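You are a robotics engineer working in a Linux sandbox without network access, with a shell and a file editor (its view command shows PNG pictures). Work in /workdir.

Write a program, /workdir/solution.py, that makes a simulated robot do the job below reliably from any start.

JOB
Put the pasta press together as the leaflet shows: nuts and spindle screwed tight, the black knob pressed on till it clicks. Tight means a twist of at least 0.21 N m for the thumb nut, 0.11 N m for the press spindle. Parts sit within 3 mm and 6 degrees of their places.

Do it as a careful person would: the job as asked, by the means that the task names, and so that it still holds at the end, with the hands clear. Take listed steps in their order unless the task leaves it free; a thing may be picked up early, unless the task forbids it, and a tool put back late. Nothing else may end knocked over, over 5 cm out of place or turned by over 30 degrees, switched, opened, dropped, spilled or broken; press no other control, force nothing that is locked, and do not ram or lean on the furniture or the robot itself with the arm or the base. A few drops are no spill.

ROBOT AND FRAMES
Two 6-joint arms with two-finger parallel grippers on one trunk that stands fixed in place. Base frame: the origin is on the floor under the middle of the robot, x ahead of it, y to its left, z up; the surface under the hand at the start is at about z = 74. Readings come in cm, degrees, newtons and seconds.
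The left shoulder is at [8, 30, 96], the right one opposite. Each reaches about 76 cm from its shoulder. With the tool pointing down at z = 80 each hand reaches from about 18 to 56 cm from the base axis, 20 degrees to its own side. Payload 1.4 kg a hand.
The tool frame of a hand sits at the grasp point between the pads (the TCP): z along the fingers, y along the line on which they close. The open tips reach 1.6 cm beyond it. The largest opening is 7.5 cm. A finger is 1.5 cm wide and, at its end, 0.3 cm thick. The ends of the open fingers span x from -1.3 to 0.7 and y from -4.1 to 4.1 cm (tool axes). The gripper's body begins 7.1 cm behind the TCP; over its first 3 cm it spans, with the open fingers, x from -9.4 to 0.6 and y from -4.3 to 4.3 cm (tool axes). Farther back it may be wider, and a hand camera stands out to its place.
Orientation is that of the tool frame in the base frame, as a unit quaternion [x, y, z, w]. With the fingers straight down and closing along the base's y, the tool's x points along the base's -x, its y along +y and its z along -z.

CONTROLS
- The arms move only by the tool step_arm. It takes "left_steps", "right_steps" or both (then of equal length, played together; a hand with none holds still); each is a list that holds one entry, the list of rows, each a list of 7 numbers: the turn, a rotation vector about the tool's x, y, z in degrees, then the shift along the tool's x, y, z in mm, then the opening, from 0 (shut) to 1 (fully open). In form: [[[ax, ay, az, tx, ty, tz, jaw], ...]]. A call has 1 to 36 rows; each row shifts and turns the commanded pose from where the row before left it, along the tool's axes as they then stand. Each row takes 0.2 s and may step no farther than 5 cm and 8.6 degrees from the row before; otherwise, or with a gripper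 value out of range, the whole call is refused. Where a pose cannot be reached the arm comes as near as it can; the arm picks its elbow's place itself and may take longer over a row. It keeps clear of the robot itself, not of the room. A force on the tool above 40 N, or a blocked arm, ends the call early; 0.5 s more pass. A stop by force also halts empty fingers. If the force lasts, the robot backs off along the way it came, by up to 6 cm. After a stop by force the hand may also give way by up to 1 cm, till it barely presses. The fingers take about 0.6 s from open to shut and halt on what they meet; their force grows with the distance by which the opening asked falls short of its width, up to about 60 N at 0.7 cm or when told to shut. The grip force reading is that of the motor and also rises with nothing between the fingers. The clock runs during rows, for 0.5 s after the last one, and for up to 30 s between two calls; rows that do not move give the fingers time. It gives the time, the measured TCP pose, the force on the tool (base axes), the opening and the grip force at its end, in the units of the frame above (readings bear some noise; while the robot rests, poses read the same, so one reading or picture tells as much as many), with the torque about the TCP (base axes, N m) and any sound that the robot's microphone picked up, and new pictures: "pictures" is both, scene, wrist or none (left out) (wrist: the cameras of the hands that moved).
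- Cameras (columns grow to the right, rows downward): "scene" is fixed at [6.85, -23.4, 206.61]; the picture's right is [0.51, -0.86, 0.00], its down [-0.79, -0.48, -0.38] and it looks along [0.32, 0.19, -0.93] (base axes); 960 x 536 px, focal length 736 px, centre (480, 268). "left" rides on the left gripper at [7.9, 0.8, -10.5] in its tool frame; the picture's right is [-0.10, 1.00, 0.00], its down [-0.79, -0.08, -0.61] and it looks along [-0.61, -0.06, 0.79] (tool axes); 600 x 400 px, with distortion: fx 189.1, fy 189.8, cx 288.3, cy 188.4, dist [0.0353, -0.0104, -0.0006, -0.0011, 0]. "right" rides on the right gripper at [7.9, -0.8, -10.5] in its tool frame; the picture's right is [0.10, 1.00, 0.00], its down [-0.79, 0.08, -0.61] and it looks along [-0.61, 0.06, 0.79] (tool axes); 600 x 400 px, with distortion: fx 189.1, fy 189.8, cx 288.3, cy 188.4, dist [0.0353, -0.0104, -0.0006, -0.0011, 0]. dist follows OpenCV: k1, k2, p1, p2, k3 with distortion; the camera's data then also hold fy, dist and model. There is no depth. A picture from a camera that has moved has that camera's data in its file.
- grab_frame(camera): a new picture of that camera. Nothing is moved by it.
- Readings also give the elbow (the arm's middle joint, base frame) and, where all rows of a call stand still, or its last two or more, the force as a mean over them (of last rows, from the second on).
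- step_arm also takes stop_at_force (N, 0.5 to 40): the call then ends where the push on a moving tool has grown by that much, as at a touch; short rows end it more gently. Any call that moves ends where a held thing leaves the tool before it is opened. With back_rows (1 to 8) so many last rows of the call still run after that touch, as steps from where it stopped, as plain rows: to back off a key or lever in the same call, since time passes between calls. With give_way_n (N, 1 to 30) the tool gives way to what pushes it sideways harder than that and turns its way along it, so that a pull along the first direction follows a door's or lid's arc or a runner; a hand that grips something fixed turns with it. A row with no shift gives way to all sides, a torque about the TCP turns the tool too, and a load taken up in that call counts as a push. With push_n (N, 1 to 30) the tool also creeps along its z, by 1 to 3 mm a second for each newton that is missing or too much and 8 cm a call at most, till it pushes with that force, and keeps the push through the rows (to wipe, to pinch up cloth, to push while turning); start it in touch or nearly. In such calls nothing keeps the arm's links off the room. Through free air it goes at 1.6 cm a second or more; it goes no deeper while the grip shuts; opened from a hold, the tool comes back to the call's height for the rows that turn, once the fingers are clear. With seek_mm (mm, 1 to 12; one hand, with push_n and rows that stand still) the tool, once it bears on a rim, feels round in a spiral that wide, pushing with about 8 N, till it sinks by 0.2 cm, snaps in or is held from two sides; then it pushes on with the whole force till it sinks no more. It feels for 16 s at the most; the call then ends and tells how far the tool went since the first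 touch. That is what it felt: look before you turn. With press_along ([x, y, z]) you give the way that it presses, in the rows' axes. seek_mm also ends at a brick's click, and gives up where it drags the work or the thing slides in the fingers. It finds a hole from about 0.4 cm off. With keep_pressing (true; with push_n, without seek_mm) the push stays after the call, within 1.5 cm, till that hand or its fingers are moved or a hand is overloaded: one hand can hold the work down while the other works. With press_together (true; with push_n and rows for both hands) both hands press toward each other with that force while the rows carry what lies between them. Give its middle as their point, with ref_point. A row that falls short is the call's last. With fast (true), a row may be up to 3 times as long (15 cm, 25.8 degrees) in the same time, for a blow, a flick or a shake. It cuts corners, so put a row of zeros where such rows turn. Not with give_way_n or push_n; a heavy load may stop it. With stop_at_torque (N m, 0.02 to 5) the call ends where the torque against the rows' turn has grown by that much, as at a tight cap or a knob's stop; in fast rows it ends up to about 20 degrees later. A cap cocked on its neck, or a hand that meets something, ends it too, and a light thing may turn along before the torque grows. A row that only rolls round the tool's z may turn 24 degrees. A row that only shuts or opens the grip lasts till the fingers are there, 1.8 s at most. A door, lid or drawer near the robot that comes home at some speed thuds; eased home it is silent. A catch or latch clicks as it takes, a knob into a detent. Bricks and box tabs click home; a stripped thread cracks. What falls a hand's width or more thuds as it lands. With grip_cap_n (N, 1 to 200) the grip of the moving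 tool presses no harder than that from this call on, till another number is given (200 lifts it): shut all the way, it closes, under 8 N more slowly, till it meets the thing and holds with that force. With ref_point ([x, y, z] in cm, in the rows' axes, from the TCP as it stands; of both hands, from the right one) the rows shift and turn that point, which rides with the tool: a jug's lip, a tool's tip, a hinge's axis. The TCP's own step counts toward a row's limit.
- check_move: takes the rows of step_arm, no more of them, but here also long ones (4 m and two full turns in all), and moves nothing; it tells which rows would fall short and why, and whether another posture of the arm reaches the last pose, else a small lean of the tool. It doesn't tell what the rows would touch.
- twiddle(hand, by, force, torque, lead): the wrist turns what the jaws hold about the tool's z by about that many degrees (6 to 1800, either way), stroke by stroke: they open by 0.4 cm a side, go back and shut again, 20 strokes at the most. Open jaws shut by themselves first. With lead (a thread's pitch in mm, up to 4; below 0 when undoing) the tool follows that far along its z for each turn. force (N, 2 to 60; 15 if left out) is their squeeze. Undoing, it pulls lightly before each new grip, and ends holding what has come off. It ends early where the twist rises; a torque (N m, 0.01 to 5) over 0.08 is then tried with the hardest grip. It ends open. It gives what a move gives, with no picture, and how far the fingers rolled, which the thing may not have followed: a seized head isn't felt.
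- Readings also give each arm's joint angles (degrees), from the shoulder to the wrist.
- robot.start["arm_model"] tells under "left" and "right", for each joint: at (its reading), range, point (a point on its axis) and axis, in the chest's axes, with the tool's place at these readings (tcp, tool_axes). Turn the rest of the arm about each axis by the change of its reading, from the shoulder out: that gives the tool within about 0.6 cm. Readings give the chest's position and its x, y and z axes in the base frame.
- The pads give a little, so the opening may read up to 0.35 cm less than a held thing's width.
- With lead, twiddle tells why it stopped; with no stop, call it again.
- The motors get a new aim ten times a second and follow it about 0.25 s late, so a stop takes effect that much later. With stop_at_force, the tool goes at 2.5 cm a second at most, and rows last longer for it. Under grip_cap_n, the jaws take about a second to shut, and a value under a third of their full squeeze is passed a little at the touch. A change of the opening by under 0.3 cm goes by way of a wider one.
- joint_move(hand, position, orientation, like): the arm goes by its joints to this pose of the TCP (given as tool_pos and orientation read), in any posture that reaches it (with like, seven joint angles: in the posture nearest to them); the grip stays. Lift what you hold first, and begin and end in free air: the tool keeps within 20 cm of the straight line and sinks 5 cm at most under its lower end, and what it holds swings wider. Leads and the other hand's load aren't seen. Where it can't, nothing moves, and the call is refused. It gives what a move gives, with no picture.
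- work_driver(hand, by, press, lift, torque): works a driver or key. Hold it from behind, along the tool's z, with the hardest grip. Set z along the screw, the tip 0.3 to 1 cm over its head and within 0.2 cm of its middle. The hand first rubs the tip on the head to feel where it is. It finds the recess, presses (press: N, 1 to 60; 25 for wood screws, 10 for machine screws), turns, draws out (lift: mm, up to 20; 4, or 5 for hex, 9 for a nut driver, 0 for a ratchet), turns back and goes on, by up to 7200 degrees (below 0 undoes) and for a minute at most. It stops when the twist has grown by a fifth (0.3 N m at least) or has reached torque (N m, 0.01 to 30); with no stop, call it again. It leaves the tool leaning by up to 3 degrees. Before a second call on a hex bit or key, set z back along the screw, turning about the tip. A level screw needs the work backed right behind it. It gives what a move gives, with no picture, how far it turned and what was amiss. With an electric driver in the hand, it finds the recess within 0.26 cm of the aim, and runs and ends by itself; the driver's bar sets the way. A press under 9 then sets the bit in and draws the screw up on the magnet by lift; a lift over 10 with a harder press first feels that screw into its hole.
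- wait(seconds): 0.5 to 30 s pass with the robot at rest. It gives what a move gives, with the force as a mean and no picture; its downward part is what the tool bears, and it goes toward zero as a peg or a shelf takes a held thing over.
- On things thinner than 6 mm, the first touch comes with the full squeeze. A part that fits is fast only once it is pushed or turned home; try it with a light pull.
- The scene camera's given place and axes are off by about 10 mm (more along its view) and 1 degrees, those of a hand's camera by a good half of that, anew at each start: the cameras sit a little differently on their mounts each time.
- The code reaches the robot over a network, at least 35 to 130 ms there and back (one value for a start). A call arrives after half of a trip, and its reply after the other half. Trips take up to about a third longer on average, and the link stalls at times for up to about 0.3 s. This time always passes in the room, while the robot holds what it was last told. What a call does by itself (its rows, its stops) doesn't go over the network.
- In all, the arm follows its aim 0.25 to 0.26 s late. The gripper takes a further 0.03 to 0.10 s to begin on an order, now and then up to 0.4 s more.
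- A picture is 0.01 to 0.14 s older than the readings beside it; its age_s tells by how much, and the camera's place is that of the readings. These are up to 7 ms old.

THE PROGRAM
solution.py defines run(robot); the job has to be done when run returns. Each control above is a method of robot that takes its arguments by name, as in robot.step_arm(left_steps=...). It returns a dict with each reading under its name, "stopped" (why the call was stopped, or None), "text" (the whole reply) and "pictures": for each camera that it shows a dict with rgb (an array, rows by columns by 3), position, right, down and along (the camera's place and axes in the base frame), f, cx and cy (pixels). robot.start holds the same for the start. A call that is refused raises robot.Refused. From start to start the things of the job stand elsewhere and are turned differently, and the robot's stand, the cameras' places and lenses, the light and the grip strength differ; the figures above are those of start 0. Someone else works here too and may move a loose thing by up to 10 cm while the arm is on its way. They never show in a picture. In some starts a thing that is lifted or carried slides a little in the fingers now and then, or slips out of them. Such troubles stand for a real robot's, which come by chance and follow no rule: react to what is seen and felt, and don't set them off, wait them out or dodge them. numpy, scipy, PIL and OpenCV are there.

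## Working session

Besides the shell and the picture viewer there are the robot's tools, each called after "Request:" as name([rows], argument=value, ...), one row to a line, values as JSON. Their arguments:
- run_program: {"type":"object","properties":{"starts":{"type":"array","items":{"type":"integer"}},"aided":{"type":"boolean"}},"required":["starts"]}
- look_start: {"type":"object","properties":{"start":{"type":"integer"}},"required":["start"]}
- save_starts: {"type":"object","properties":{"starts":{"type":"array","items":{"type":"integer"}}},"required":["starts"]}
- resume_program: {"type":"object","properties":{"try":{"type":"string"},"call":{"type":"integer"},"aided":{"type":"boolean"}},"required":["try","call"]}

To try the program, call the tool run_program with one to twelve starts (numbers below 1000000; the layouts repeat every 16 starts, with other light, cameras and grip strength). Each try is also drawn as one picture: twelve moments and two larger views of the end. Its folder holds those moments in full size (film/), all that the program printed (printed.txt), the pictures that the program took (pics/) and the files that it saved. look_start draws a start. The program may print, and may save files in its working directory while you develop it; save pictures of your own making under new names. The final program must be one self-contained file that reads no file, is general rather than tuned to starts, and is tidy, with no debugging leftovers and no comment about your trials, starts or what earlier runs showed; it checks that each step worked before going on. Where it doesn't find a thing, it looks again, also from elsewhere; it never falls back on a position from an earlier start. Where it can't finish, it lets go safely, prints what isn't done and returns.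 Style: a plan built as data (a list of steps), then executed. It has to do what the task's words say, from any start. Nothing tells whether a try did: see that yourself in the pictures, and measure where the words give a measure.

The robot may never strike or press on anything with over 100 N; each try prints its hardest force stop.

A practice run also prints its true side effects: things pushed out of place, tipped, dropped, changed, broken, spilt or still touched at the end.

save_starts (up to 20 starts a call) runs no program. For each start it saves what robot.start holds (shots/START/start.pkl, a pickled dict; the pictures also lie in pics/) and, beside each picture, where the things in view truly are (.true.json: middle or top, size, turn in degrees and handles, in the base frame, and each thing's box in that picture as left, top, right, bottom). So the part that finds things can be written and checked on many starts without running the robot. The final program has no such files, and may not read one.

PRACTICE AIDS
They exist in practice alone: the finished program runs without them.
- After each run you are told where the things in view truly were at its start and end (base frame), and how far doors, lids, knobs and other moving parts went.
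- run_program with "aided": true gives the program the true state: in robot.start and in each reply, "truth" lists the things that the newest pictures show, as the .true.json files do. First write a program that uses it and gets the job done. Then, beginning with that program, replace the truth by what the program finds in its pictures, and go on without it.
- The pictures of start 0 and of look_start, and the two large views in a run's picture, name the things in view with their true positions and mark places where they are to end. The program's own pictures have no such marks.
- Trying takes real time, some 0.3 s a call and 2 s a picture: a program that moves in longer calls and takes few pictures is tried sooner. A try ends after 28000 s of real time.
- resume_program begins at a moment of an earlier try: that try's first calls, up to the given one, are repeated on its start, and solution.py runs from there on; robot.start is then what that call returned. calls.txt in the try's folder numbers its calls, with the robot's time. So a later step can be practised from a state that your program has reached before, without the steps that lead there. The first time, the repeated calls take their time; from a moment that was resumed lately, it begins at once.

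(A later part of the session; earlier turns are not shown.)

```bash
cd /workdir && cat src/g_plan.py src/h_hands.py src/i_eyes.py
```

```text
from f_find import *  # build:drop
from functools import cache
from scipy.spatial.distance import cdist

PINCH = np.array([-0.3, 0.0, 0.9])
JOINT_LEVER = np.array([0.9, 0.9, 0.7, 0.45, 0.3, 0.2])
ESCAPES = [UP] + [turn("z", yaw) @ [0.85, 0.0, 0.5] for yaw in range(0, 360, 45)]
LIMB_RADIUS = 4.0
BALL = unit(np.array([(x, y, z) for x in (-1, 0, 1) for y in (-1, 0, 1) for z in (-1, 0, 1)], float))


class Trouble(Exception):
    """A step did not work out."""


def skin(solids, step=0.8):
    """Points spread over the edges and round faces of some solids."""
    points = []
    for solid in solids:
        if isinstance(solid, Hull):
            points += [solid.corners] + [along(*solid.corners[line], step)[0] for line in solid.lines]
            continue
        for a, b, _ in solid.faces():
            for r, z in np.linspace(a, b, 2 + int(np.linalg.norm(b - a) / step)):
                angle = np.linspace(0, 2 * np.pi, 6 + int(5 * r / step), endpoint=False)
                points.append(solid.at + np.c_[r * np.cos(angle), r * np.sin(angle), z + 0 * angle])
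    return np.unique(np.vstack(points).round(3), axis=0)


SKIN = {kind: skin(solids) for kind, solids in SHAPES.items()}


def hand_solids(opening):
    return PALM + BOOM + [Hull([(x, side * (opening / 2 + y), z) for z, near, far, thick in JAW_LEVELS[k:k + 2]
                                for x in (near, far) for y in (0, thick)], HIDDEN)
                          for k in range(len(JAW_LEVELS) - 1) for side in (-1, 1)]


def joint_margin(q):
    """Degrees left to the nearest joint limit; a nearly straight elbow counts as one."""
    return -np.inf if q is None else min((q - JOINT_RANGE[:, 0]).min(), (JOINT_RANGE[:, 1] - q).min(), q[2] - 26.0)


def pinch_pose(point, heading, lean):
    return tool_pose(point, heading, lean) @ frame(p=-PINCH)


class Space:
    """The room that one hand has, with what it holds, among the things and the other hand."""

    def __init__(self, world, arm, opening, without=(), other_poses=None):
        other = world.arms[OTHER[arm.hand]]
        things = [thing for thing in world.known() if thing not in without]
        self.arm, self.solids = arm, hand_solids(opening)
        self.load = [(thing.kind, thing.local) for thing in things if thing.parent is arm.tool]
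        self.corners = np.vstack([solid.corners for solid in self.solids] + [apply(local, SKIN[kind]) for kind, local in self.load])
        self.points = np.vstack([np.zeros((0, 3))] + [apply(thing.pose, SKIN[thing.kind]) for thing in things
                                                      if thing.parent is not arm.tool])
        self.walls = [(thing.solids[0], inv(thing.pose)) for thing in things if thing.kind == "leaflet"]
        poses, cloud = [other.tool.pose] if other_poses is None else other_poses, skin(hand_solids(7.5), 2.0)
        self.rival = np.vstack([np.zeros((0, 3))] + [apply(pose, cloud) for pose in poses]
                               + [point + LIMB_RADIUS * BALL for pose in poses for point in other.limbs(pose)])

    def clearance(self, pose, enough=3.0):
        """The narrowest gap, in cm, with the tool at this pose."""
        corners = apply(pose, self.corners)
        gap = min([enough, corners[:, 2].min() + 0.8] + [wall.distance(apply(T, corners)).min() for wall, T in self.walls])
        if len(self.rival):
            gap = min(gap, cdist(self.arm.limbs(pose), self.rival).min() - LIMB_RADIUS - 2.0)
        for cloud, berth in ((self.points, 0.0), (self.rival, 2.0)):
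            for solids, local in [(self.solids, np.eye(4))] + [(SHAPES[kind], local) for kind, local in self.load]:
                points = apply(inv(pose @ local), cloud)
                reach = (points * points).sum(1)
                for solid in solids:
                    near = reach - 2 * points @ solid.centre < (solid.radius + max(gap, 0) + berth) ** 2 - solid.centre @ solid.centre
                    if near.any():
                        gap = min(gap, solid.distance(points[near]).min() - berth)
        return gap

    def escape(self, pose):
        """Poses that lead from a tight place upward into the open, always towards more room."""
        way = [pose]
        while len(way) < 9 and self.clearance(way[-1]) < 2.3:
            steps = [shifted(way[-1], step) for step in ESCAPES]
            steps = [step for step in steps if joint_margin(self.arm.joints_for(step)) > 1]
            room = [self.clearance(step) + 0.3 * (step[2, 3] - way[-1][2, 3]) for step in steps]
            if max(room, default=-np.inf) < self.clearance(way[-1]):
                break
            way.append(steps[np.argmax(room)])
        return way

    def route(self, goal):
        """Stretches of joint waypoints to a pose, each with its pace: out of the present place, across and in."""
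        arm = self.arm
        out, into = self.escape(arm.tool.pose), self.escape(goal)
        tight = [(pose[:3, 3], self.clearance(pose)) for pose in (out[-1], into[-1])]

        def clear(way, berth):
            for a, b in zip(way, way[1:]):
                line = np.linspace(a, b, 2 + int(np.abs(b - a) @ JOINT_LEVER / (berth + 0.5)))[1:]
                for q in line[np.argsort(np.arange(1, len(line) + 1) * 0.618 % 1)]:
                    pose = arm.pose_at(q)
                    need = min([berth] + [gap - 0.3 + 0.08 * berth * np.linalg.norm(pose[:3, 3] - p) for p, gap in tight])
                    if self.clearance(pose, need) < need:
                        return False
            return True

        def legs(pose):
            home, back, front = unit(np.array([arm.root() - pose[:3, 3], pose[:3, 0], -arm.parent.pose[:3, 0]]) * [1, 1, 0])
            for up in (0, 3, 6, 10, 14, 19):
                for aside in (0, 4 * home, 9 * home, 15 * home, 4 * back, 9 * back, 8 * front):
                    way = [arm.joints_for(shifted(pose, part * (up * UP + aside))) for part in (0, 0.25, 0.5, 0.75, 1)]
                    if way[0] is not None and min(map(joint_margin, way)) >= min(1, joint_margin(way[0])):
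                        yield way

        exits, entries = list(legs(out[-1])) or [[arm.joints]], list(legs(into[-1]))
        pairs = sorted(((i, j) for i in range(len(exits)) for j in range(len(entries))), key=lambda pair: np.linalg.norm(
            np.diff(exits[pair[0]] + entries[pair[1]][::-1], axis=0) * JOINT_LEVER, axis=1).sum())
        for berth in (2.5, 1.4, 0.7):
            open_exit, open_entry = (cache(lambda k, ways=ways: clear(ways[k], berth)) for ways in (exits, entries))
            for i, j in pairs:
                if open_exit(i) and open_entry(j) and clear([exits[i][-1], entries[j][-1]], berth):
                    return [([arm.joints_for(pose) for pose in out[1:]], 0.8), (exits[i] + entries[j][::-1], berth + 0.3),
                            ([arm.joints_for(pose) for pose in into[-2::-1]], 0.8)]
        raise Trouble(f"the {arm.hand} hand has no clear way")


def viewpoint(world, space, picture, targets, eyes, hiding=()):
    """The tool pose that best shows the target points, among eyes given as (place, merit)."""
    arm, options = space.arm, []
    bodies = [(thing.solids, thing.pose) for thing in world.known()] + list(hiding)
    for eye, merit in eyes:
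        distance = np.linalg.norm(targets - eye, axis=1)
        unhidden = cast(bodies, eye, unit(targets - eye))[0] > distance - 4.0
        for heading in arm.bearing(eye) + np.arange(-90, 91, 15):
            for lean in range(-15, 76, 15):
                pose = tool_pose(eye, heading, lean) @ frame(p=-arm.camera.local[:3, 3])
                seen = apply(inv(pose @ arm.camera.local), targets)
                shown = unhidden & (seen[:, 2] > 0) & picture.shows(picture.project(seen), 25)
                if shown.mean() > 0.4 and joint_margin(arm.joints_for(pose)) > 8 and arm.off_the_trunk(pose):
                    shown &= np.isinf(cast([(space.solids, pose)], eye, unit(targets - eye))[0])
                    options.append((merit + 2 * shown.mean() + unit(seen)[:, 2].mean(), pose))
    for _, pose in sorted(options, key=lambda option: -option[0]):
        if space.clearance(pose) >= 2.5:
            return pose
    raise Trouble(f"the {arm.hand} hand has no place to look from")
from g_plan import *  # build:drop
import re
from contextlib import suppress
from itertools import islice

FULL_OPENING, NEARLY_SHUT = 7.5, 0.2
MOST_ROWS = 36
STIFFNESS = np.array([80.0, 80.0, 80.0, 10.0, 10.0, 10.0])
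FRICTION = np.array([0.22, 0.65, 0.33, 0.3, 0.28, 0.27])
QUIVER = FRICTION * [2.2, 1.6, -2.2, -2.4, 2.4, 2.4]
RUN_UP = np.array([0.3, 0.4, 0.4, 0.6, 0.6, 0.6])


class Hands:
    """Moves the soft arms to true poses, and feeds every reading and picture to the world."""

    def __init__(self, robot, world):
        self.robot, self.world, self.views, self.gripped, self.heard = robot, world, {}, {}, ""
        self.drag = {hand: [0.08] for hand in SIDE}
        self.take(robot.start)
        self.jaw = {hand: arm.opening for hand, arm in world.arms.items()}
        self.command = {hand: arm.read for hand, arm in world.arms.items()}
        for hand, arm in world.arms.items():
            arm.camera.local = inv(arm.read) @ Picture(robot.start["pictures"][hand]).given
            self.views[hand] = View(arm, robot.start["pictures"][hand])

    def take(self, reply):
        self.reply = reply
        for hand, arm in self.world.arms.items():
            read = frame(Rotation.from_quat(reply[hand + "_orientation"]).as_matrix(), reply[hand + "_tool_pos"])
            arm.follow(read, np.delete(reply[hand + "_joint angles"], 2), reply[hand + "_opening"])
        return reply

    def rows(self, hand, aim):
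        """The rows that take the commanded pose to an aim, rounded as the robot rounds them."""
        step = untwist(inv(self.command[hand]) @ aim)
        count = 1 + int(max(np.linalg.norm(step[3:]) / 4.5, np.degrees(np.linalg.norm(step[:3])) / 8.0))
        for left in range(count, 0, -1):
            step = untwist(inv(self.command[hand]) @ aim) / left
            degrees, mm = np.degrees(step[:3]).round(2), (10 * step[3:]).round(1)
            self.command[hand] = self.command[hand] @ twist(np.r_[np.radians(degrees), mm / 10])
            yield [*degrees.tolist(), *mm.tolist(), float(np.clip(self.jaw[hand] / FULL_OPENING, 0, 1))]

    def play(self, hand, aims, **options):
        """Command one pose after the other. Returns why the arm stopped early, if it did."""
        rows = (row for aim in aims for row in self.rows(hand, aim))
        while batch := list(islice(rows, MOST_ROWS)):
            if stopped := self.send({hand: batch}, **options):
                return stopped
        return None

    def send(self, rows, **options):
        """One call of the robot, with rows for one hand or both. Returns why it ended early, if it did."""
        try:
            reply = self.take(self.robot.step_arm(**{hand + "_steps": [rows[hand]] for hand in rows}, **options))
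        except self.robot.Refused as refusal:
            self.command.update({hand: self.world.arms[hand].read for hand in rows})
            raise Trouble(f"a move was refused: {refusal}") from refusal
        self.heard += " ".join(re.findall("heard: .*", reply["text"]))
        stopped = reply["stopped"] or ("a pose was out of reach" if "out of reach" in reply["text"] else None)
        if stopped:
            self.command.update({hand: self.world.arms[hand].read for hand in rows})
        for hand, arm in self.world.arms.items():
            for thing in self.world.held(hand):
                if arm.opening < 0.4 * self.gripped[hand]:
                    thing.put(thing.pose, 0, 0)
                    thing.known = False
                    raise Trouble(f"the {thing.kind} slipped out of the fingers")
        return stopped

    def hold(self, hand, thing):
        arm = self.world.arms[hand]
        thing.put(thing.pose, 2.0, 0.15, arm.tool)
        self.gripped[hand] = arm.opening

    def set_jaw(self, hand, opening, **options):
        self.jaw[hand] = opening
        self.play(hand, [self.command[hand]] * 2, **options)

    def snap(self, *hands):
        self.send({hand: list(self.rows(hand, self.command[hand])) for hand in hands}, pictures="wrist")
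        self.views.update({hand: View(self.world.arms[hand], self.reply["pictures"][hand]) for hand in hands})
        return [self.views[hand] for hand in hands]

    def aim(self, hand, joints, push=0.0):
        """The command under which the arm rests at these joint angles, bears its load and pushes down with it."""
        tool, points, axes = forward(hand, joints)
        middle, lift = PINCH, -push
        for thing in self.world.held(hand):
            middle, lift = apply(thing.local, MARK[thing.kind] * UP / 2), WEIGHT[thing.kind] - push
        torque = (np.cross((apply(tool, middle) - points) / 100, lift * UP) * axes).sum(1)
        return forward(hand, joints + np.degrees(torque / STIFFNESS))[0]

    def follow(self, hand, waypoints, pace=3.0, push=0.0, quiver=0.0, **options):
        """Run through joint waypoints at about `pace` cm a row. Friction is met by leading each joint, or by a quiver."""
        corners = np.array([self.world.arms[hand].joints_now()] + list(waypoints))
        fine = np.vstack([corners[:1]] + [np.linspace(a, b, 2 + int(np.abs(b - a).max() / 3))[1:] for a, b in zip(corners, corners[1:])])
        poses = [forward(hand, q)[0] for q in fine]
        steps = np.array([untwist(inv(a) @ b) for a, b in zip(poses, poses[1:])])
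        cost = np.maximum(np.linalg.norm(steps[:, 3:], axis=1) / pace, np.degrees(np.linalg.norm(steps[:, :3], axis=1)) / min(6.0, 8 * pace))
        clock = np.r_[0, np.cumsum(cost + 1e-9)]
        times = np.linspace(0, clock[-1], 2 + int(clock[-1]))
        path = np.column_stack([np.interp(times, clock, column) for column in fine.T])
        drags = [np.zeros(6)]
        for change in np.diff(path, axis=0):
            drags.append(np.clip(drags[-1] + change / 0.15, -1, 1))
        led = path[1:] + FRICTION * drags[1:] * (1 - 0.6 * quiver)
        if quiver:
            led = [q + quiver * (-1) ** k * QUIVER for k, q in enumerate([*led, led[-1], led[-1]])] + [led[-1]]
        return self.play(hand, [self.aim(hand, q, push) for q in led], **options)

    def reach(self, hand, pose):
        joints = self.world.arms[hand].joints_for(pose)
        if joint_margin(joints) < -8:
            raise Trouble(f"the {hand} hand does not reach")
        return joints

    def glide(self, hand, *poses, pace=1.0, **options):
        """Move in straight lines through true poses."""
        waypoints = []
        for a, b in zip((self.world.arms[hand].tool.pose,) + poses, poses):
            step = untwist(inv(a) @ b)
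            count = 1 + int(np.linalg.norm(step * [10, 10, 10, 1, 1, 1]))
            waypoints += [self.reach(hand, a @ twist(step * (k + 1) / count)) for k in range(count)]
        return self.follow(hand, waypoints, pace, **options)

    def sink_to(self, hand, pose):
        """Come down slowly to a pose in free air, each joint from the side that it keeps when the tool sinks on."""
        goal, near, far = (self.reach(hand, shifted(pose, up * UP)) for up in (0, 0.6, 1.1))
        if not self.follow(hand, [far + np.where(far > goal + 0.02, RUN_UP, -RUN_UP), near, goal], pace=0.18):
            miss = untwist(inv(forward(hand, goal)[0]) @ self.world.arms[hand].read)
            note("    settle miss", forward(hand, goal)[0][:3, :3] @ miss[3:] * 10, np.degrees(miss[:3]))  # dev
            size = np.linalg.norm(miss[3:])
            self.command[hand] = self.command[hand] @ twist(miss * size / (size + 0.15))

    def travel(self, hand, goal):
        """Go to a pose by a clear way."""
        arm = self.world.arms[hand]
        space = Space(self.world, arm, max(arm.opening, self.jaw[hand]))
        for waypoints, pace in space.route(goal):
            if waypoints and (stopped := self.follow(hand, waypoints, pace)):
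                raise Trouble(f"the {hand} hand was stopped on its way: {stopped}")
from h_hands import *  # build:drop

# Places for the left hand, mirrored for the right one: position, heading and lean.
LOOKOUTS = [((32, 23, 96), -12, 0), ((44, 17, 95.5), -15, 18), ((44, 28, 95), 5, 15)]
FURTHER_LOOKOUTS = [((57, 26, 97), -30, 15), ((50, 38, 96), 10, 10), ((35, 36, 96), 10, -5), ((34, 15, 98), -35, -5)]
REST = ((36, 30, 96), 0, 15)


def station(hand, position, heading, lean):
    x, y, z = position
    return tool_pose((x, -SIDE[hand] * y - 3, z), -SIDE[hand] * heading, lean)


class Eyes:
    """Finds the things with the hands' cameras and keeps track of them."""

    def __init__(self, hands):
        self.hands, self.world = hands, hands.world

    def survey(self, shift):
        """Find the base, the leaflet and the parts, from high above them all."""
        world, hands = self.world, self.hands
        views = list(hands.views.values())
        for lookout in LOOKOUTS:
            for hand in SIDE:
                hands.follow(hand, [inverse(hand, shifted(station(hand, *lookout), shift))])
                hands.jaw[hand] = max(hands.jaw[hand] - 3.5, NEARLY_SHUT)
            views += hands.snap(*SIDE)
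        found = find_base(world, views[:2] + views[4:6]) or find_base(world, views)
        hands.take(hands.reply)
        if not found:
            raise Trouble("the base of the press is not in sight")
        self.refit(views)
        for score, pose in scan(world, views[2:6], "leaflet's foot", turned(np.eye(4), 60, 3), 2.0)[:1]:
            world.things["leaflet"].known = score > 0.4
            world.things["leaflet"].put(pose, 0, 0)
        self.find_missing(views)

    def refit(self, views):
        for view in views:
            self.world.recall(view)
            self.world.fit(view)
        self.hands.take(self.hands.reply)

    def missing(self):
        return [thing for thing in self.world.loose() if not thing.known]

    def find_missing(self, views):
        things = self.world.things
        for thing in self.missing():
            upright = frame(p=STAND_FLOOR * UP * (thing.kind == "spindle"))
            if find_thing(self.world, views, thing, turned(upright, TURN_PERIOD.get(thing.kind, 0), 8)) and thing.kind == "spindle":
                things["stand"].known = True
                things["stand"].put(frame(p=thing.pose[:3, 3] * [1, 1, 0]), (0, 0, 10), (0.2, 0.2, 0))
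            note("  find", thing.kind, thing.known, thing.pose[:3, 3], getattr(thing, "debug", ""))  # dev
        left, right = things["left nut"], things["right nut"]
        if right.known and not left.mounted and (not left.known or left.pose[1, 3] < right.pose[1, 3]):
            things.update({"left nut": right, "right nut": left})
        self.refit(views)

    def search(self):
        """Go over the table for the parts whose places are not known, from more and more sides."""
        views = []
        for lookouts in (LOOKOUTS, FURTHER_LOOKOUTS):
            if not self.missing():
                return
            for hand in SIDE:
                self.park(hand)
                self.hands.jaw[hand] = NEARLY_SHUT
            for lookout in lookouts:
                for hand in SIDE:
                    with suppress(Trouble):
                        self.hands.travel(hand, shifted(self.world.trunk.pose @ station(hand, *lookout), self.world.random.uniform(-1, 1, 3)))
                views += self.look(*SIDE)
            self.find_missing(views)

    def look(self, *hands):
        """Take new pictures and learn from them."""
        for thing in self.world.known():
            if thing.parent is not None:
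                thing.loosen(0.7, 0.06)
            elif thing.kind in WEIGHT:
                thing.loosen((0, 0, 0.5), np.array([1, 1, 0]) * (0.02 if thing.mounted else 0.04))
        views = self.hands.snap(*hands)
        for view in views:
            self.world.fit(view)
        for thing in sum(map(self.world.held, hands), []):
            if any(view.in_sight(thing) for view in views) and agreement(thing, *(view.support for view in views)) < 0.4:
                note("  SLID?", [view.support[thing] for view in views])  # dev
                thing.loosen(7.0, 0.5)
                for view in views:
                    self.world.fit(view, tries=4, need=thing)
        dev_look(self, views)  # dev
        return views

    def check_around(self, hand, thing):
        """See that a part and its neighbours still are where they were."""
        view, = self.look(hand)
        for other in self.world.loose():
            if other.known and np.linalg.norm(other.pose[:3, 3] - thing.pose[:3, 3]) < 25:
                share = agreement(other, view.support)
                other.known = share > 0.45 if other is thing else share > 0.25 or not view.in_sight(other)
                if not other.known:
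                    raise Trouble(f"the {other.kind} is not seen where it was")

    def observe(self, hand, middle, kind, work):
        """Place a hand to watch, from the side, what the other one does at a point in the given poses."""
        corners = box(*zip(SKIN[kind].min(0) - 1, SKIN[kind].max(0) + 1), ROOM).corners
        targets = np.vstack([middle + corners, [(0, 0, 6), (-5, -8, 1), (-5, 8, 1)]])
        eyes = [(middle + turn("z", a) @ [-r, 0, up], abs(np.sin(np.radians(a - heading_of(work[0])))) - r / 15)
                for a in SIDE[hand] * np.arange(0, 91, 15) for r, up in ((17, 7), (21, 8), (25, 9), (29, 9), (34, 9))]
        self.hands.jaw[hand] = NEARLY_SHUT
        space = Space(self.world, self.world.arms[hand], 0, other_poses=work + [self.world.arms[OTHER[hand]].tool.pose])
        self.hands.travel(hand, viewpoint(self.world, space, self.hands.views[hand].picture, targets, eyes))

    def inspect(self, point):
        """Place the nearer hand to look steeply down on a point, and the other one out of its way."""
        arm = min(self.world.arms.values(), key=lambda arm: np.linalg.norm(arm.root() - point))
        eyes = [(point + turn("z", arm.bearing(point) + aside) @ turn("y", -slant) @ (distance * UP), -slant / 20)
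                for aside in (0, -20, 20) for slant in (22, 28, 35) for distance in (13, 16)]
        self.park(OTHER[arm.hand])
        self.hands.jaw[arm.hand] = NEARLY_SHUT
        picture = self.hands.views[arm.hand].picture
        self.hands.travel(arm.hand, viewpoint(self.world, Space(self.world, arm, 0), picture, point + square(1, 1), eyes))

    def park(self, hand):
        rest = self.world.trunk.pose @ station(hand, *REST)
        if np.linalg.norm(rest[:3, 3] - self.world.arms[hand].tool.pose[:3, 3]) > 2:
            self.hands.travel(hand, rest)
```

```bash
cd /workdir && cat src/j_tasks.py
```

```text
from i_eyes import *  # build:drop
from collections import namedtuple

# Where a part is pinched above its foot, its width there, and the height that the fingers have to pass.
Grip = namedtuple("Grip", "height width top")
GRIPS = {"die": Grip(1.8, 4.6, 2.0), "barrel": Grip(7.3, 5.6, 8.5), "piston": Grip(3.6, 2.2, 4.2),
         "yoke": Grip(1.4, 3.6, 2.2), "nut": Grip(1.4, 3.0, 1.6), "spindle": Grip(6.6, 2.8, 8.0),
         "wheel": Grip(2.1, 2.9, 2.3), "knob": Grip(1.4, 2.2, 2.1)}


class Task:
    """The work of one step. `do` raises Trouble where something fails, and may then be called again."""

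    def __init__(self, eyes, step):
        self.eyes, self.hands, self.world = eyes, eyes.hands, eyes.world
        self.part, self.spec, self.hand = step.part, step.spec, None

    @property
    def thing(self):
        return self.world.things[self.part]

    @property
    def grip(self):
        return GRIPS[self.thing.kind]

    @property
    def arm(self):
        return self.world.arms[self.hand]

    @property
    def height(self):
        return self.thing.pose[2, 3]

    def spot(self, z):
        return np.array([0.0, self.spec.y, z])

    def glide(self, *poses, **options):
        return self.hands.glide(self.hand, *poses, **options)

    def look(self):
        return self.eyes.look(OTHER[self.hand], self.hand)

    def shut(self):
        """Shut the fingers and see that the part is between them."""
        self.hands.set_jaw(self.hand, 0.0)
        if not -0.55 < self.arm.opening - self.grip.width < 0.3:
            note("  opening", self.arm.opening)  # dev
            self.hands.set_jaw(self.hand, self.grip.width + 1.2)
            raise Trouble(f"the fingers missed the {self.part}")

    def twist_felt(self):
        """The torque with which the part resists a clockwise turn about its axis, in N m."""
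        force, torque = (self.hands.reply[self.hand + name] for name in ("_contact_force", "_ft_torque"))
        return torque[2] + np.cross((self.arm.tool.pose[:3, 3] - self.spot(0)) / 100, force)[2]

    def abandon(self):
        """Leave nothing in the fingers."""


class Survey(Task):
    shift = np.zeros(3)

    def do(self):
        shift, self.shift = self.shift, self.world.random.uniform((-4, -3, 0), (2, 3, 4))
        self.eyes.survey(shift)


class StandClear(Task):
    def do(self):
        for hand in SIDE:
            if self.world.arms[hand].tied:
                self.eyes.park(hand)


class SetDown(Task):
    """Picks a part up and lowers it into its place."""
    TIP, FROM_ABOVE = 0, (False, True)
    heading, lean, offset, origin, arrived = 0.0, 0.0, np.zeros(3), None, False

    def do(self):
        if self.thing.parent is None:
            self.arrived |= self.over_its_place()
            if self.arrived and self.rests_in_place():
                return
            self.eyes.search()
            if not self.thing.known:
                raise Trouble(f"the {self.part} is nowhere in sight")
            self.pick()
        self.carry()
        for _ in range(3):
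            self.steer(self.spec.entry + 0.5)
            if self.enter(0.65):
                break
        else:
            raise Trouble(f"the {self.part} does not go in")
        self.lower()
        self.release()
        if not self.rests_in_place():
            raise Trouble(f"the {self.part} does not rest in its place")

    def placing_headings(self, bearing):
        if self.spec.stop < POST_TOP - 6:
            return [0]
        return [-90, 90] if self.thing.kind == "yoke" else bearing + np.arange(-70, 71, 10)

    def grips(self, hand):
        """The ways in which a hand can take and place the part: cost, hand, lean and the two headings."""
        thing, grip, spec, arm = self.thing, self.grip, self.spec, self.world.arms[hand]

        def best(point, headings, lean, space, rise):
            options = []
            for heading in headings:
                poses = [pinch_pose(point + up * UP, heading, lean) for up in (0, rise / 2, rise)]
                margin = min(joint_margin(arm.joints_for(pose)) for pose in poses)
                if margin > 2 and (gap := min(space.clearance(pose) for pose in poses)) > -0.28:
                    options.append((0.7 / (gap + 0.3) + 10 / margin + abs(wrap(heading - arm.bearing(point))) / 200, heading))
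            return min(options, default=(np.inf, 0))

        here, there = apply(thing.pose, grip.height * UP), self.spot(spec.stop + grip.height)
        headings = heading_of(thing.pose) + np.array([-90, 90]) if thing.kind == "yoke" else arm.bearing(here) + np.arange(-80, 81, 5)
        wide, narrow = (Space(self.world, arm, opening, [thing], []) for opening in (self.gape(), grip.width + 0.6))
        for lean in range(15, 56, 5):
            place = best(there, self.placing_headings(arm.bearing(there)), lean + self.TIP, narrow, spec.entry - spec.stop + 2.5)
            if place[0] < np.inf and (pick := best(here, headings, lean, wide, 4))[0] < np.inf:
                yield pick[0] + place[0] + lean / 40, hand, lean, pick[1], place[1]

    def over_its_place(self):
        return np.linalg.norm((self.thing.pose[:3, 3] - self.spot(0))[:2]) < 1.5 and self.height > 3

    def gape(self):
        return min(self.grip.width + (0.9 if self.over_its_place() else 2.0), FULL_OPENING)

    def pick(self):
        hands, thing, grip = self.hands, self.thing, self.grip
        nearer = "left" if thing.pose[1, 3] > 0 else "right"
        options = list(self.grips(nearer))
        if not options or min(options)[0] > 5:
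            options += self.grips(OTHER[nearer])
        if not options:
            thing.known = False
            raise Trouble(f"no hand has room to take the {self.part}")
        _, self.hand, self.lean, heading, self.heading = min(options)
        note("  grip", *min(options))  # dev
        yaw, above = heading_of(thing.pose), grip.top - grip.height

        def aim(up):
            veer = wrap(heading_of(thing.pose) - yaw) if thing.kind == "yoke" else 0
            return pinch_pose(apply(thing.pose, grip.height * UP) + up * UP, heading + veer, self.lean)

        self.eyes.park(OTHER[self.hand])
        hands.jaw[self.hand] = self.gape()
        hands.travel(self.hand, aim(above + 3.5))
        for up in (above + 1.6, 0):
            self.eyes.check_around(self.hand, thing)
            self.glide(aim(up), pace=0.4)
        for _ in range(2):
            self.eyes.look(self.hand)
            if np.linalg.norm(aim(0)[:3, 3] - self.arm.tool.pose[:3, 3]) < 0.16:
                break
            hands.sink_to(self.hand, aim(0))
        note("  pick error", untwist(inv(aim(0)) @ self.arm.tool.pose) * [57, 57, 57, 10, 10, 10])  # dev
        self.shut()
        self.origin, self.arrived = self.arm.tool.pose, False
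        hands.hold(self.hand, thing)
        self.glide(shifted(self.origin, (4.5 if thing.kind == "spindle" else 3) * UP), pace=0.6)
        self.eyes.look(self.hand)

    def attitude(self, turned_by):
        """The tool's axes when it holds the part upright."""
        local, level = self.thing.local, turn("z", self.heading + turned_by) @ DOWN
        axis = level @ local[:3, 2]
        R = rot(unit(np.cross(axis, UP)) * np.arccos(np.clip(axis[2], -1, 1))) @ level
        return turn("z", -wrap(azimuth(R @ local[:3, 0]), 180)) @ R if self.thing.kind == "yoke" else R

    def carrying_pose(self, z, turned_by=0.0):
        """The tool pose that holds the part over its place, with its foot at this height."""
        R = self.attitude(turned_by)
        return frame(R, self.spot(z) + self.offset - R @ self.thing.local[:3, 3])

    def work_poses(self):
        return [self.carrying_pose(z) for z in (self.spec.stop, self.spec.entry + 3)]

    def draw_out(self):
        if self.over_its_place() and self.height < self.spec.entry + 1:
            self.glide(shifted(self.arm.tool.pose, (self.spec.entry + 1.5 - self.height) * UP), pace=0.3, quiver=0.4)

    def carry(self):
        self.draw_out()
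        self.offset = np.zeros(3)
        self.eyes.observe(OTHER[self.hand], self.spot(self.spec.entry), self.thing.kind, self.work_poses())
        self.hands.travel(self.hand, self.carrying_pose(self.spec.entry + 1.7))
        self.thing.loosen(3.0, 0.25)

    def steer(self, z):
        """Bring the part to a height over its place, watched by both hands' cameras."""

        def there(within):
            miss = self.spot(z) - self.thing.pose[:3, 3]
            return np.linalg.norm(miss[:2]) < within and abs(miss[2]) < 0.3

        for within in (0.06, 0.06, 0.08, 0.1, 0.12):
            self.look()
            if there(within):
                return
            for _ in range(3):
                self.hands.sink_to(self.hand, self.carrying_pose(z))
                if there(0.05):
                    break

    def enter(self, depth):
        """Lower the part till it has entered its place; where it meets a rim, feel round for the opening."""
        inside, rim = (self.carrying_pose(self.spec.entry - d) for d in (depth, 0))
        spiral = [shifted(rim, turn("z", a) @ [0.08 + a / 3600, 0, 0]) for a in range(0, 1081, 45)]

        def entered():
            note("  enter", self.thing.pose[:3, 3], self.hands.reply[self.hand + "_contact_force"])  # dev
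            return self.height < self.spec.entry - depth / 2

        self.glide(inside, pace=0.18)
        if not entered():
            self.glide(inside, pace=0.18, push=1.0, quiver=0.4)
        if not entered():
            self.glide(shifted(rim, 0.2 * UP), rim, pace=0.18)
            self.glide(*spiral, rim, inside, pace=0.12, push=3.0, quiver=0.5)
        self.look()
        return entered() and np.linalg.norm((self.spot(0) - self.thing.pose[:3, 3])[:2]) < 0.45

    def trim(self):
        """Lean the command against the part's offset from the axis."""
        self.offset = np.clip(self.offset + 0.5 * (self.spot(0) - self.thing.pose[:3, 3]) * [1, 1, 0], -0.4, 0.4)

    def lower(self):
        for push in (0, 2, 4, 6):
            self.glide(self.carrying_pose(self.spec.stop), pace=0.25, push=push, quiver=0.4 + push / 15)
            self.look()
            if self.height < self.spec.stop + 0.25:
                return
        raise Trouble(f"the {self.part} sticks on its way down")

    def release(self):
        self.glide(self.arm.tool.pose, push=WEIGHT[self.thing.kind], quiver=0.4)
        self.thing.put(self.thing.pose, 2.0, 0.15)
        self.hands.set_jaw(self.hand, self.arm.opening + 0.9)
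        self.glide(shifted(self.arm.tool.pose, 3 * UP))

    def rests_in_place(self):
        """Whether the cameras show the part on its seat. If it is caught higher up, that is where it is known to be."""
        thing, spec = self.thing, self.spec
        seat = frame(turn("z", heading_of(thing.pose)), self.spot(spec.seat))
        guesses = [shifted(seat, up * UP) for up in np.arange(0, spec.entry - spec.seat + 0.6, 0.6)] + [thing.pose]
        for from_above in self.FROM_ABOVE:
            if from_above:
                self.eyes.inspect(self.spot(spec.seat + self.grip.top))
            thing.known = True
            thing.put(seat, 2.0, 0.15)
            if self.seen_seated(self.look(), guesses):
                thing.put(frame(turn("z", heading_of(thing.pose)), [*thing.pose[:2, 3], spec.seat]), (0, 0, 0.5), 0.03)
                thing.mounted = True
                return True
        return False

    def seen_seated(self, views, guesses):
        find_among(self.world, views, self.thing, guesses)
        pose = self.thing.pose
        note("  seen", self.thing.known, pose[:3, 3], np.degrees(pose[:2, 2]))  # dev
        return self.thing.known and pose[2, 2] > np.cos(np.radians(4.5)) and np.linalg.norm(pose[:3, 3] - self.spot(self.spec.seat)) < 0.27

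    def abandon(self):
        """Put the part back where it was taken from."""
        if self.thing.parent is not None:
            if not (self.over_its_place() and self.height < self.spec.entry - 0.3):
                self.draw_out()
                self.hands.travel(self.hand, shifted(self.origin, 4.5 * UP))
                self.glide(self.origin, pace=0.25, quiver=0.4)
            self.release()


class LayIn(SetDown):
    """The posts leave the hand room only if it leans further than the table allows, so the die goes in near edge first."""
    TIP, FROM_ABOVE = 10, (True,)

    def attitude(self, turned_by):
        return tool_pose(np.zeros(3), self.heading, self.lean + self.TIP)[:3, :3]

    def lower(self):
        """With its near edge drawn against the rim, the die's far edge clears the rim as it drops."""
        self.offset = np.array([-0.3, 0.0, 0.0])
        self.glide(self.carrying_pose(self.height), pace=0.12)
        super().lower()


class DropIn(SetDown):
    """Lets the piston sink into the barrel, in whose shade its top shows as a lighter grey disc."""
    FROM_ABOVE = (True,)

    def seen_seated(self, views, guesses):
        view = min(views, key=lambda view: np.linalg.norm(view.camera[:2, 3]))
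        middles = square(0.2, 0.05)[:, None] + self.spot(self.spec.seat + self.grip.top)
        ring = np.array([turn("z", a)[:, 0] for a in range(0, 360, 15)])
        disc, round_it = (sample(view.picture.rgb + 1, view.picture.project(apply(inv(view.camera), middles + radius * ring)))
                          for radius in self.grip.width / 2 + np.array([-0.2, 0.2]))
        note("  disc", np.median(disc.sum(2) / round_it.sum(2), axis=1).max(), np.median(disc[..., 0] / disc[..., 2]))  # dev
        if np.median(disc.sum(2) / round_it.sum(2), axis=1).max() > 1.12 and np.median(disc[..., 0] / disc[..., 2]) < 1.7:
            self.thing.put(guesses[0], 0, 0)
            return True
        find_among(self.world, views, self.thing, [pose for pose in guesses if pose[2, 3] + self.grip.top > self.spec.entry])
        return False


class KeyOn(SetDown):
    """Sets the wheel on the spindle, turned so that the hexagon takes it."""
    HEXAGON_TOP, PLAY = 21.35, 7.0

    def placing_headings(self, bearing):
        return [bearing + 35]

    def work_poses(self):
        return [self.carrying_pose(z, by) for by in (0, -40, -80) for z in (self.spec.stop, self.spec.entry + 3)]

    def lower(self):
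        for by in range(0, -73, -4):
            self.trim()
            self.glide(self.carrying_pose(self.HEXAGON_TOP - 0.7, by), pace=0.12, push=1.5, quiver=0.4)
            note("  key", by, self.thing.pose[:3, 3])  # dev
            if self.height < self.HEXAGON_TOP - 0.45:
                break
        else:
            raise Trouble("the wheel does not slip over the hexagon")
        self.heading += by
        self.offset = np.zeros(3)
        try:
            super().lower()
            self.centre()
        finally:
            self.heading -= by

    def centre(self):
        """Turn on till the hexagon's flanks bear, and back to the middle of the play."""
        for by in range(-2, -21, -2):
            self.glide(self.carrying_pose(self.spec.stop, by), pace=0.25)
            dev_key(self, by)  # dev
            if self.twist_felt() > 0.25:
                break
        self.glide(self.carrying_pose(self.spec.stop, wrap(heading_of(self.arm.tool.pose) - self.heading) + self.PLAY), pace=0.25)


class PressOn(SetDown):
    """Presses the knob on till it clicks."""

    def pick(self):
        super().pick()
        self.hands.heard = ""

    def lower(self):
        for push in (3, 6, 10, 14, 18):
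            self.trim()
            self.glide(self.carrying_pose(self.spec.stop), pace=0.18, push=push, quiver=0.4)
            if push >= 10 and re.search("snap|click", self.hands.heard):
                return
        raise Trouble("the knob does not click")


class RunDown(Task):
    """Turns a part down its thread, stroke by stroke, to just above its seat."""
    LEAN, STROKE, SHORT_OF_SEAT = 40, 120, 0.035

    def do(self):
        self.hand = self.spec.hand
        first, last = self.sweep()
        self.approach(first, last)
        for count in range(1, 31):
            self.shut()
            try:
                self.stroke(last)
            finally:
                self.glide(self.arm.tool.pose)
                self.hands.set_jaw(self.hand, self.grip.width + 1.2)
            self.glide(*map(self.holding_pose, np.linspace(first + wrap(heading_of(self.arm.tool.pose) - first), first, 12)))
            if count % 3 == 1 or self.gap() < self.spec.pitch:
                self.watch()
            self.glide(self.holding_pose(first), pace=0.2)
            if self.finished():
                self.glide(self.holding_pose(first, 3))
                return
        raise Trouble(f"the {self.part} does not come to its seat")

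    def gap(self):
        return self.height - self.spec.seat

    def finished(self):
        return self.gap() < self.SHORT_OF_SEAT + 0.01

    def holding_pose(self, heading, up=0.0):
        return pinch_pose(self.thing.pose[:3, 3] + (self.grip.height + up) * UP, heading, self.LEAN)

    def sweep(self):
        """The headings between which the hand can swing round the part."""
        space = Space(self.world, self.arm, self.grip.width + 1.2, [self.thing], [])

        def end(way):
            heading = self.arm.bearing(self.spot(0))
            for _ in range(self.STROKE // 10):
                poses = [self.holding_pose(heading + 5 * way, up) for up in (-self.gap(), 0, 3)]
                if any(joint_margin(self.arm.joints_for(pose)) < 4 or space.clearance(pose) < 0.05 for pose in poses):
                    break
                heading += 5 * way
            return heading

        note("  sweep", end(1), end(-1))  # dev
        return end(1), end(-1)

    def approach(self, first, last):
        work = [self.holding_pose(heading, up) for heading in np.linspace(first, last, 6) for up in (0, 3)]
        self.eyes.observe(OTHER[self.hand], self.spot(POST_TOP), self.thing.kind, work)
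        self.hands.jaw[self.hand] = self.grip.width + 1.6
        self.hands.travel(self.hand, self.holding_pose(first, 3))
        for up in (1, 0):
            self.watch()
            self.glide(self.holding_pose(first, up), pace=0.3)

    def watch(self):
        """See how far down the thread the part has come."""
        if agreement(self.thing, *(view.support for view in self.look())) < 0.45:
            self.thing.loosen(0, (0.05, 0.05, 0.3))
            self.look()

    def free_turn(self):
        """The degrees by which the part can turn before it comes near its seat."""
        return (self.gap() - self.SHORT_OF_SEAT) / self.spec.pitch * 360

    def swing(self, degrees):
        """Carry the gripped part clockwise round its axis. Returns the torque with which it then resists."""
        start, axis, pitch = self.arm.tool.pose, frame(p=self.thing.pose[:3, 3]), self.spec.pitch
        poses = [axis @ frame(turn("z", -a), -pitch * a / 360 * UP) @ inv(axis) @ start
                 for a in np.linspace(0, degrees, 2 + int(abs(degrees) / 10))[1:]]
        self.glide(*poses, pace=0.6, push=1.0, stop_at_torque=0.7)
        turns = wrap(heading_of(start) - heading_of(self.arm.tool.pose)) / 360
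        self.thing.local = shifted(self.thing.local, -pitch * turns * UP)
        self.thing.loosen(0, (0, 0, 0.6 * pitch * abs(turns)))
        return self.twist_felt()

    def stroke(self, last):
        degrees = min(wrap(heading_of(self.arm.tool.pose) - last), max(self.free_turn(), 0))
        self.hands.drag[self.hand].append(self.swing(degrees))


class Tighten(RunDown):
    """Turns a part down its thread till the twist on its seat is well above what is asked."""
    NIBBLE, MARGIN, tight = 5.0, 0.11, False

    def finished(self):
        return self.tight

    def stroke(self, last):
        drag, firm = self.hands.drag[self.hand], 0
        felt = []  # dev
        for _ in range(50):
            left = wrap(heading_of(self.arm.tool.pose) - last)
            if firm == 2 or left < (0 if firm else self.NIBBLE):
                break
            torque = self.swing(self.NIBBLE if firm else max(self.NIBBLE, min(left, self.free_turn())))
            felt.append(torque)  # dev
            firm = firm + 1 if torque - np.median(drag) > self.spec.twist + self.MARGIN else 0
            if self.free_turn() > 90:
                drag.append(torque)
        note("  stroke", self.height, np.median(drag), np.array(felt))  # dev
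        if firm == 2 and self.gap() > 0.2:
            self.swing(-min(60, self.STROKE - left))
            raise Trouble(f"the {self.part} binds above its seat")
        self.tight = firm == 2
```

```bash
cd /workdir && cat src/k_run.py src/x_dev.py src/x_run.py build.py tmp/rp.py tmp/lg.sh tmp/off.py tmp/mo.py
```

```text
from j_tasks import *  # build:drop

# Heights are those of a part's foot above the table: where it meets its place, where it is let go, and where it rests.
Place = namedtuple("Place", "y entry stop seat")
Thread = namedtuple("Thread", "hand y seat pitch twist")
Step = namedtuple("Step", "words task part spec", defaults=[None, None])

LEFT_POST = Thread("left", POST_Y, seat=16.0, pitch=0.125, twist=0.21)
RIGHT_POST = Thread("right", -POST_Y, seat=16.0, pitch=0.125, twist=0.21)
BUSH = Thread("right", 0, seat=11.42, pitch=0.2, twist=0.11)

# The yoke rocks on the barrel, so neither nut is tightened before both are down.
PLAN = [
    Step("find the base and the parts", Survey),
    Step("lay the die in the base", LayIn, "die", Place(0, entry=6.25, stop=5.35, seat=4.97)),
    Step("stand the barrel over the die", SetDown, "barrel", Place(0, entry=6.95, stop=5.65, seat=5.7)),
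    Step("put the piston in the barrel", DropIn, "piston", Place(0, entry=14.15, stop=10.8, seat=7.0)),
    Step("slide the yoke over the posts", SetDown, "yoke", Place(0, entry=POST_TOP, stop=14.15, seat=14.2)),
    Step("set the left nut on its post", SetDown, "left nut", Place(POST_Y, entry=POST_TOP, stop=16.6, seat=16.73)),
    Step("run the left nut down", RunDown, "left nut", LEFT_POST),
    Step("set the right nut on its post", SetDown, "right nut", Place(-POST_Y, entry=POST_TOP, stop=16.6, seat=16.73)),
    Step("tighten the right nut", Tighten, "right nut", RIGHT_POST),
    Step("tighten the left nut", Tighten, "left nut", LEFT_POST),
    Step("try the right nut again", Tighten, "right nut", RIGHT_POST),
    Step("set the spindle in the yoke", SetDown, "spindle", Place(0, entry=16.35, stop=12.5, seat=12.58)),
    Step("tighten the spindle", Tighten, "spindle", BUSH),
    Step("put the wheel on the spindle", KeyOn, "wheel", Place(0, entry=22.4, stop=18.9, seat=19.0)),
    Step("press the knob on", PressOn, "knob", Place(0, entry=22.4, stop=21.3, seat=21.4)),
    Step("take the hands away", StandClear),
]
THINGS = ["base", "leaflet", "yoke", "wheel", "die", "piston", "barrel", "spindle", "stand", "knob", "left nut", "right nut"]
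ATTEMPTS = 6


def accomplish(task, words):
    for _ in range(ATTEMPTS):
        try:
            task.do()
            return True
        except Trouble as trouble:
            print(f"Trouble in the step '{words}': {trouble}.")
            note("TROUBLE", trouble)  # dev
    return False


def run(robot):
    eyes = Eyes(Hands(robot, World(THINGS)))
    for index, step in enumerate(PLAN):
        task = step.task(eyes, step)
        if not accomplish(task, step.words):
            for retreat in (task.abandon, StandClear(eyes, step).do):
                with suppress(Trouble):
                    retreat()
            print("Not done: " + "; ".join(later.words for later in PLAN[index:]) + ".")
            return
    print("The pasta press is put together.")
import pickle, time
np.set_printoptions(precision=2, suppress=True, linewidth=220)
CALLS = open('calls.pkl', 'wb')
KEEP = False
LOG = open('log.txt', 'w')
def note(*a):
    print(*[round(float(x), 2) if isinstance(x, float) else x for x in a], file=LOG, flush=True)
def overlay(w, v, name, k=2, extra=()):
    b, l = w.scene(v.arm); pic = v.picture
    o = Outline(pic, v.arm.camera.pose, b, range(len(l))); off, q = o.match(pic, np.full(len(o.body), 1.0))
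    im = cv2.resize(np.clip(pic.rgb, 0, 255).astype(np.uint8)[..., ::-1], None, fx=k, fy=k, interpolation=cv2.INTER_CUBIC).copy()
    for i, p in enumerate(o.pixel):
        c = (0, 255, 0) if (q[i] > 0.1 and abs(off[i]) < 1) else (255, 255, 0) if q[i] > 0.1 else (255, 0, 255)
        cv2.circle(im, tuple(int(x) for x in ((p + .5) * k - .5) * 16), 8, c, -1, cv2.LINE_AA, 4)
    cv2.imwrite(name + '.jpg', im[::-1, ::-1], [cv2.IMWRITE_JPEG_QUALITY, 92])
TRUE = {'die': 'pasta die', 'barrel': 'press barrel', 'piston': 'press piston', 'yoke': 'press yoke', 'wheel': 'hand wheel', 'nut': 'thumb nut', 'spindle': 'press spindle', 'knob': 'spindle knob'}
class Spy:
    def __init__(self, robot, n=0):
        self.r, self.n, self.start, self.Refused = robot, n, robot.start, robot.Refused
    def __getattr__(self, name):
        def call(**kw):
            self.n += 1
            r = getattr(self.r, name)(**kw)
            pickle.dump((self.n, kw, {k: v for k, v in r.items() if k != 'pictures'}), CALLS); CALLS.flush()
            extra = [l for l in r['text'].split('\n') if not l.startswith(('time_s', 'left_', 'right_', 'chest', 'left joints', 'right joints', 'stops so far'))]
            opts = {k: v for k, v in kw.items() if not k.endswith('_steps') and k not in ('pictures', 'press_along')}
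            if (extra and 'pictures' not in kw) or r['stopped'] or 'heard' in r['text']:
                h = 'left' if 'left_steps' in kw else 'right'
                note(f'  #{self.n}', opts, '|'.join(extra)[:400], 'F', r[h + '_contact_force'], 'M', r[h + '_ft_torque'], 'op', r[h + '_opening'])
            return r
        return call
def dev_look(job, views):
    n = job.hands.robot.n; th = job.world.things.get(getattr(job, 'part', None))
    for v in views: overlay(job.world, v, f'o{n:04d}{v.arm.hand[0]}')
    if KEEP: dev_pack(None);pickle.dump((job.world,{v.arm.hand:job.hands.reply['pictures'][v.arm.hand] for v in views},job.hands.reply.get('truth')),open(f'v{n:04d}.pkl','wb'))
    if th is None: return
    P = th.pose
    T = [(np.r_[np.subtract(t['centre'][:2], (50, -5 * round(job.world.trunk.pose[1, 3] / 5 + 50 * job.world.trunk.pose[1, 0] / 5))), t['foot_top_z'][0] - 74], t['tilt'], t['yaw']) for t in job.hands.reply.get('truth', []) if t['name'] == TRUE[th.kind]]
    t = min(T, key=lambda t: np.linalg.norm(t[0] - P[:3, 3])) if T else ()
    note(f'  #{n} look', th.kind, P[:3, 3], np.degrees(P[:2, 2]).round(1), round(azimuth(P[:3, 0])) if th.kind in TURN_PERIOD else '', *['%d/%d' % v.support.get(th, (0, 0)) for v in views], 'base', *['%d/%d' % v.support[job.world.things['base']] for v in views], 'true', *t)
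def save(job, name):
    r, v = job.hands.robot, job.hands.views
    job.hands.robot = None; job.hands.views = None
    pickle.dump((r.n, dev_pack(job)), open(name + '.pkl', 'wb')); job.hands.robot = r; job.hands.views = v
    note('SAVED', name, 'call', r.n, 't', job.hands.reply['time_s'])
def dev_pack(job):
    import sys, types
    m = sys.modules.setdefault(Eyes.__module__, types.ModuleType(Eyes.__module__))
    for k, c in list(globals().items()):
        if isinstance(c, type): setattr(m, k, c)
    return job
def load(robot, path):
    dev_pack(None)
    n, job = pickle.load(open('/workdir/runs/' + path + '.pkl', 'rb'))
    job.hands.robot = Spy(robot, n); job.hands.take(robot.start); job.hands.views = {}; job.hands.snap(*SIDE)
    return job
def dev_key(task, by):
    tw = task.twist_felt(); task.hands.snap(task.hand)
    note('  play', by, tw, heading_of(task.arm.tool.pose), [(t['name'], t['yaw']) for t in task.hands.reply.get('truth', []) if t['name'] in ('hand wheel', 'press spindle')])
def dev_run(eyes, first=0, last=99):
    for index, step in list(enumerate(PLAN))[first:last]:
        task = step.task(eyes, step); note('==', index, step.words)
        eyes.part = step.part
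        ok = accomplish(task, step.words)
        save(eyes, f's{index + 1}' if ok else 'failed')
        if not ok:
            for retreat in (task.abandon, StandClear(eyes, step).do):
                with suppress(Trouble):
                    retreat()
            print('FAILED', step.words); return
    print('done')
def run(robot):
    dev_run(Eyes(Hands(Spy(robot), World(THINGS))))
"""python build.py [extra.py ...]: joins src/[a-w]_*.py (and the extras) into solution.py"""
import glob,sys,re
files=sorted(glob.glob('src/[a-w]_*.py'))+sys.argv[1:]
dev=len(sys.argv)>1
imports,body=[],[]
for f in files:
    lines=[]
    for l in open(f).read().split('\n'):
        if l.endswith('# build:drop') or (l.endswith('# dev') and not dev): continue
        if re.match(r'(import|from) \w',l):
            if l not in imports: imports.append(l)
            continue
        lines.append(l)
    body.append('\n'.join(lines).strip('\n'))
head=open('src/header.txt').read() if glob.glob('src/header.txt') else ''
open('solution.py','w').write(head+'\n'.join(sorted(imports,key=lambda l:(l.split()[1].split('.')[0] in('cv2','numpy','scipy'),l.startswith('from'),l)))+'\n\n'+'\n\n\n'.join(body)+'\n')
compile(open('solution.py').read(),'solution.py','exec')
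"""rp.py run sK part first last : replays the looks of a step"""
exec(open('/workdir/tmp/off.py').read())
run,sk,part,first,last=sys.argv[1:6]; first,last=int(first),int(last)
for a in sys.argv[6:]: exec(a)
C=calls(run); e=J(run+'/'+sk); w=e.world; th=w.things[part]; e.part=part
for t in w.things.values(): t.solids=SHAPES[t.kind]
class R: n=0
e.hands.robot=R; m.overlay=lambda *a:None
m.note=lambda *a:print(*[x for x in a if not isinstance(x,str) or x!='base'][:99])
for n in range(first,last+1):
    kw,r=C[n]; R.n=n; prev={h:w.arms[h].read for h in SIDE}; e.hands.take(r)
    for h in SIDE:
        if th.parent is None and r[h+'_grip_force']>20 and r[h+'_opening']>1: e.hands.hold(h,th); hand=h
        elif th.parent is w.arms[h].tool and r[h+'_grip_force']<5: th.put(th.pose,2,.15)
        elif th.parent is w.arms[h].tool and np.linalg.norm(prev[h][:3,3]-w.arms[h].read[:3,3])>6: th.loosen(3,.25)
    if 'pictures' in kw:
        hs=[k[:-6] for k in kw if k.endswith('_steps')]
        e.hands.snap=lambda *hs:[view_at(w,run,n,h,C) for h in hs]
        e.look(*hs)
#!/bin/bash
d=/workdir/runs/$1; [ -d $d ] || d=$(ls -d /workdir/runs/$1* | head -1)
grep -v "^  lean\|settle\|stop_at_torque': 0.[0-9]*}  F" $d/log.txt | sed 's/ base [0-9/ ]*/ /;s/the torque grew.*measured one//;s/(array//;s/np.int64\|np.float64//g;s/  */ /g' | uniq | cut -c1-200
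import sys,os,pickle,types,time,subprocess
os.chdir('/workdir/tmp')
m=types.ModuleType('<run_path>');sys.modules['<run_path>']=m
src=open('/workdir/solution.py').read()
exec(compile(src,'/workdir/solution.py','exec'),m.__dict__)
m.note=lambda *a:print(*a)
globals().update({k:v for k,v in m.__dict__.items() if not k.startswith('__')})
def J(path): return pickle.load(open('/workdir/runs/'+path+'.pkl','rb'))[1]
import json,glob
def calls(run):
    f=open(f'/workdir/runs/{run}/calls.pkl','rb'); out={}
    while True:
        try: n,kw,r=pickle.load(f)
        except EOFError: return out
        out[n]=(kw,r)
def view_at(w,run,n,hand,C=None):
    C=C or calls(run); ns=[k for k,(kw,r) in C.items() if 'pictures' in kw and hand+'_steps' in kw]
    files=sorted(glob.glob(f'/workdir/runs/{run}/pics/*_{hand}.png'),key=lambda f:int(os.path.basename(f).split('_')[0]))
    f=files[len(files)-len(ns)+ns.index(n)]; d=json.load(open(f[:-3]+'json')); d['rgb']=cv2.imread(f)[...,::-1]; r=C[n][1]
    for h,arm in w.arms.items():
        arm.follow(frame(Rotation.from_quat(r[h+'_orientation']).as_matrix(),r[h+'_tool_pos']),np.delete(r[h+'_joint angles'],2),r[h+'_opening'])
    return View(w.arms[hand],d)
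"""mo.py run:name ... -> tmp/a.png montage of overlay pictures (2 per row); name may have @x,y,w crop"""
import sys,cv2,glob,numpy as np
ims=[]
for a in sys.argv[1:]:
    run,n=a.split(':'); crop=None
    if '@' in n: n,c=n.split('@'); crop=list(map(int,c.split(',')))
    f=f'/workdir/runs/{run}/'+(n if '.' in n else f'o{int(n[:-1]):04d}{n[-1]}.jpg'); im=cv2.imread(glob.glob(f)[0])
    if crop: x,y,w=crop; im=im[max(y-w//3,0):y+w//3,max(x-w//2,0):x+w//2]
    im=cv2.resize(im,(780,520),interpolation=cv2.INTER_AREA if im.shape[1]>780 else cv2.INTER_CUBIC); cv2.putText(im,a,(5,18),0,.55,(0,255,255),1); ims.append(im)
if len(ims)%2: ims.append(ims[0]*0)
cv2.imwrite('/workdir/tmp/a.png',np.vstack([np.hstack(ims[i:i+2]) for i in range(0,len(ims),2)]))
```

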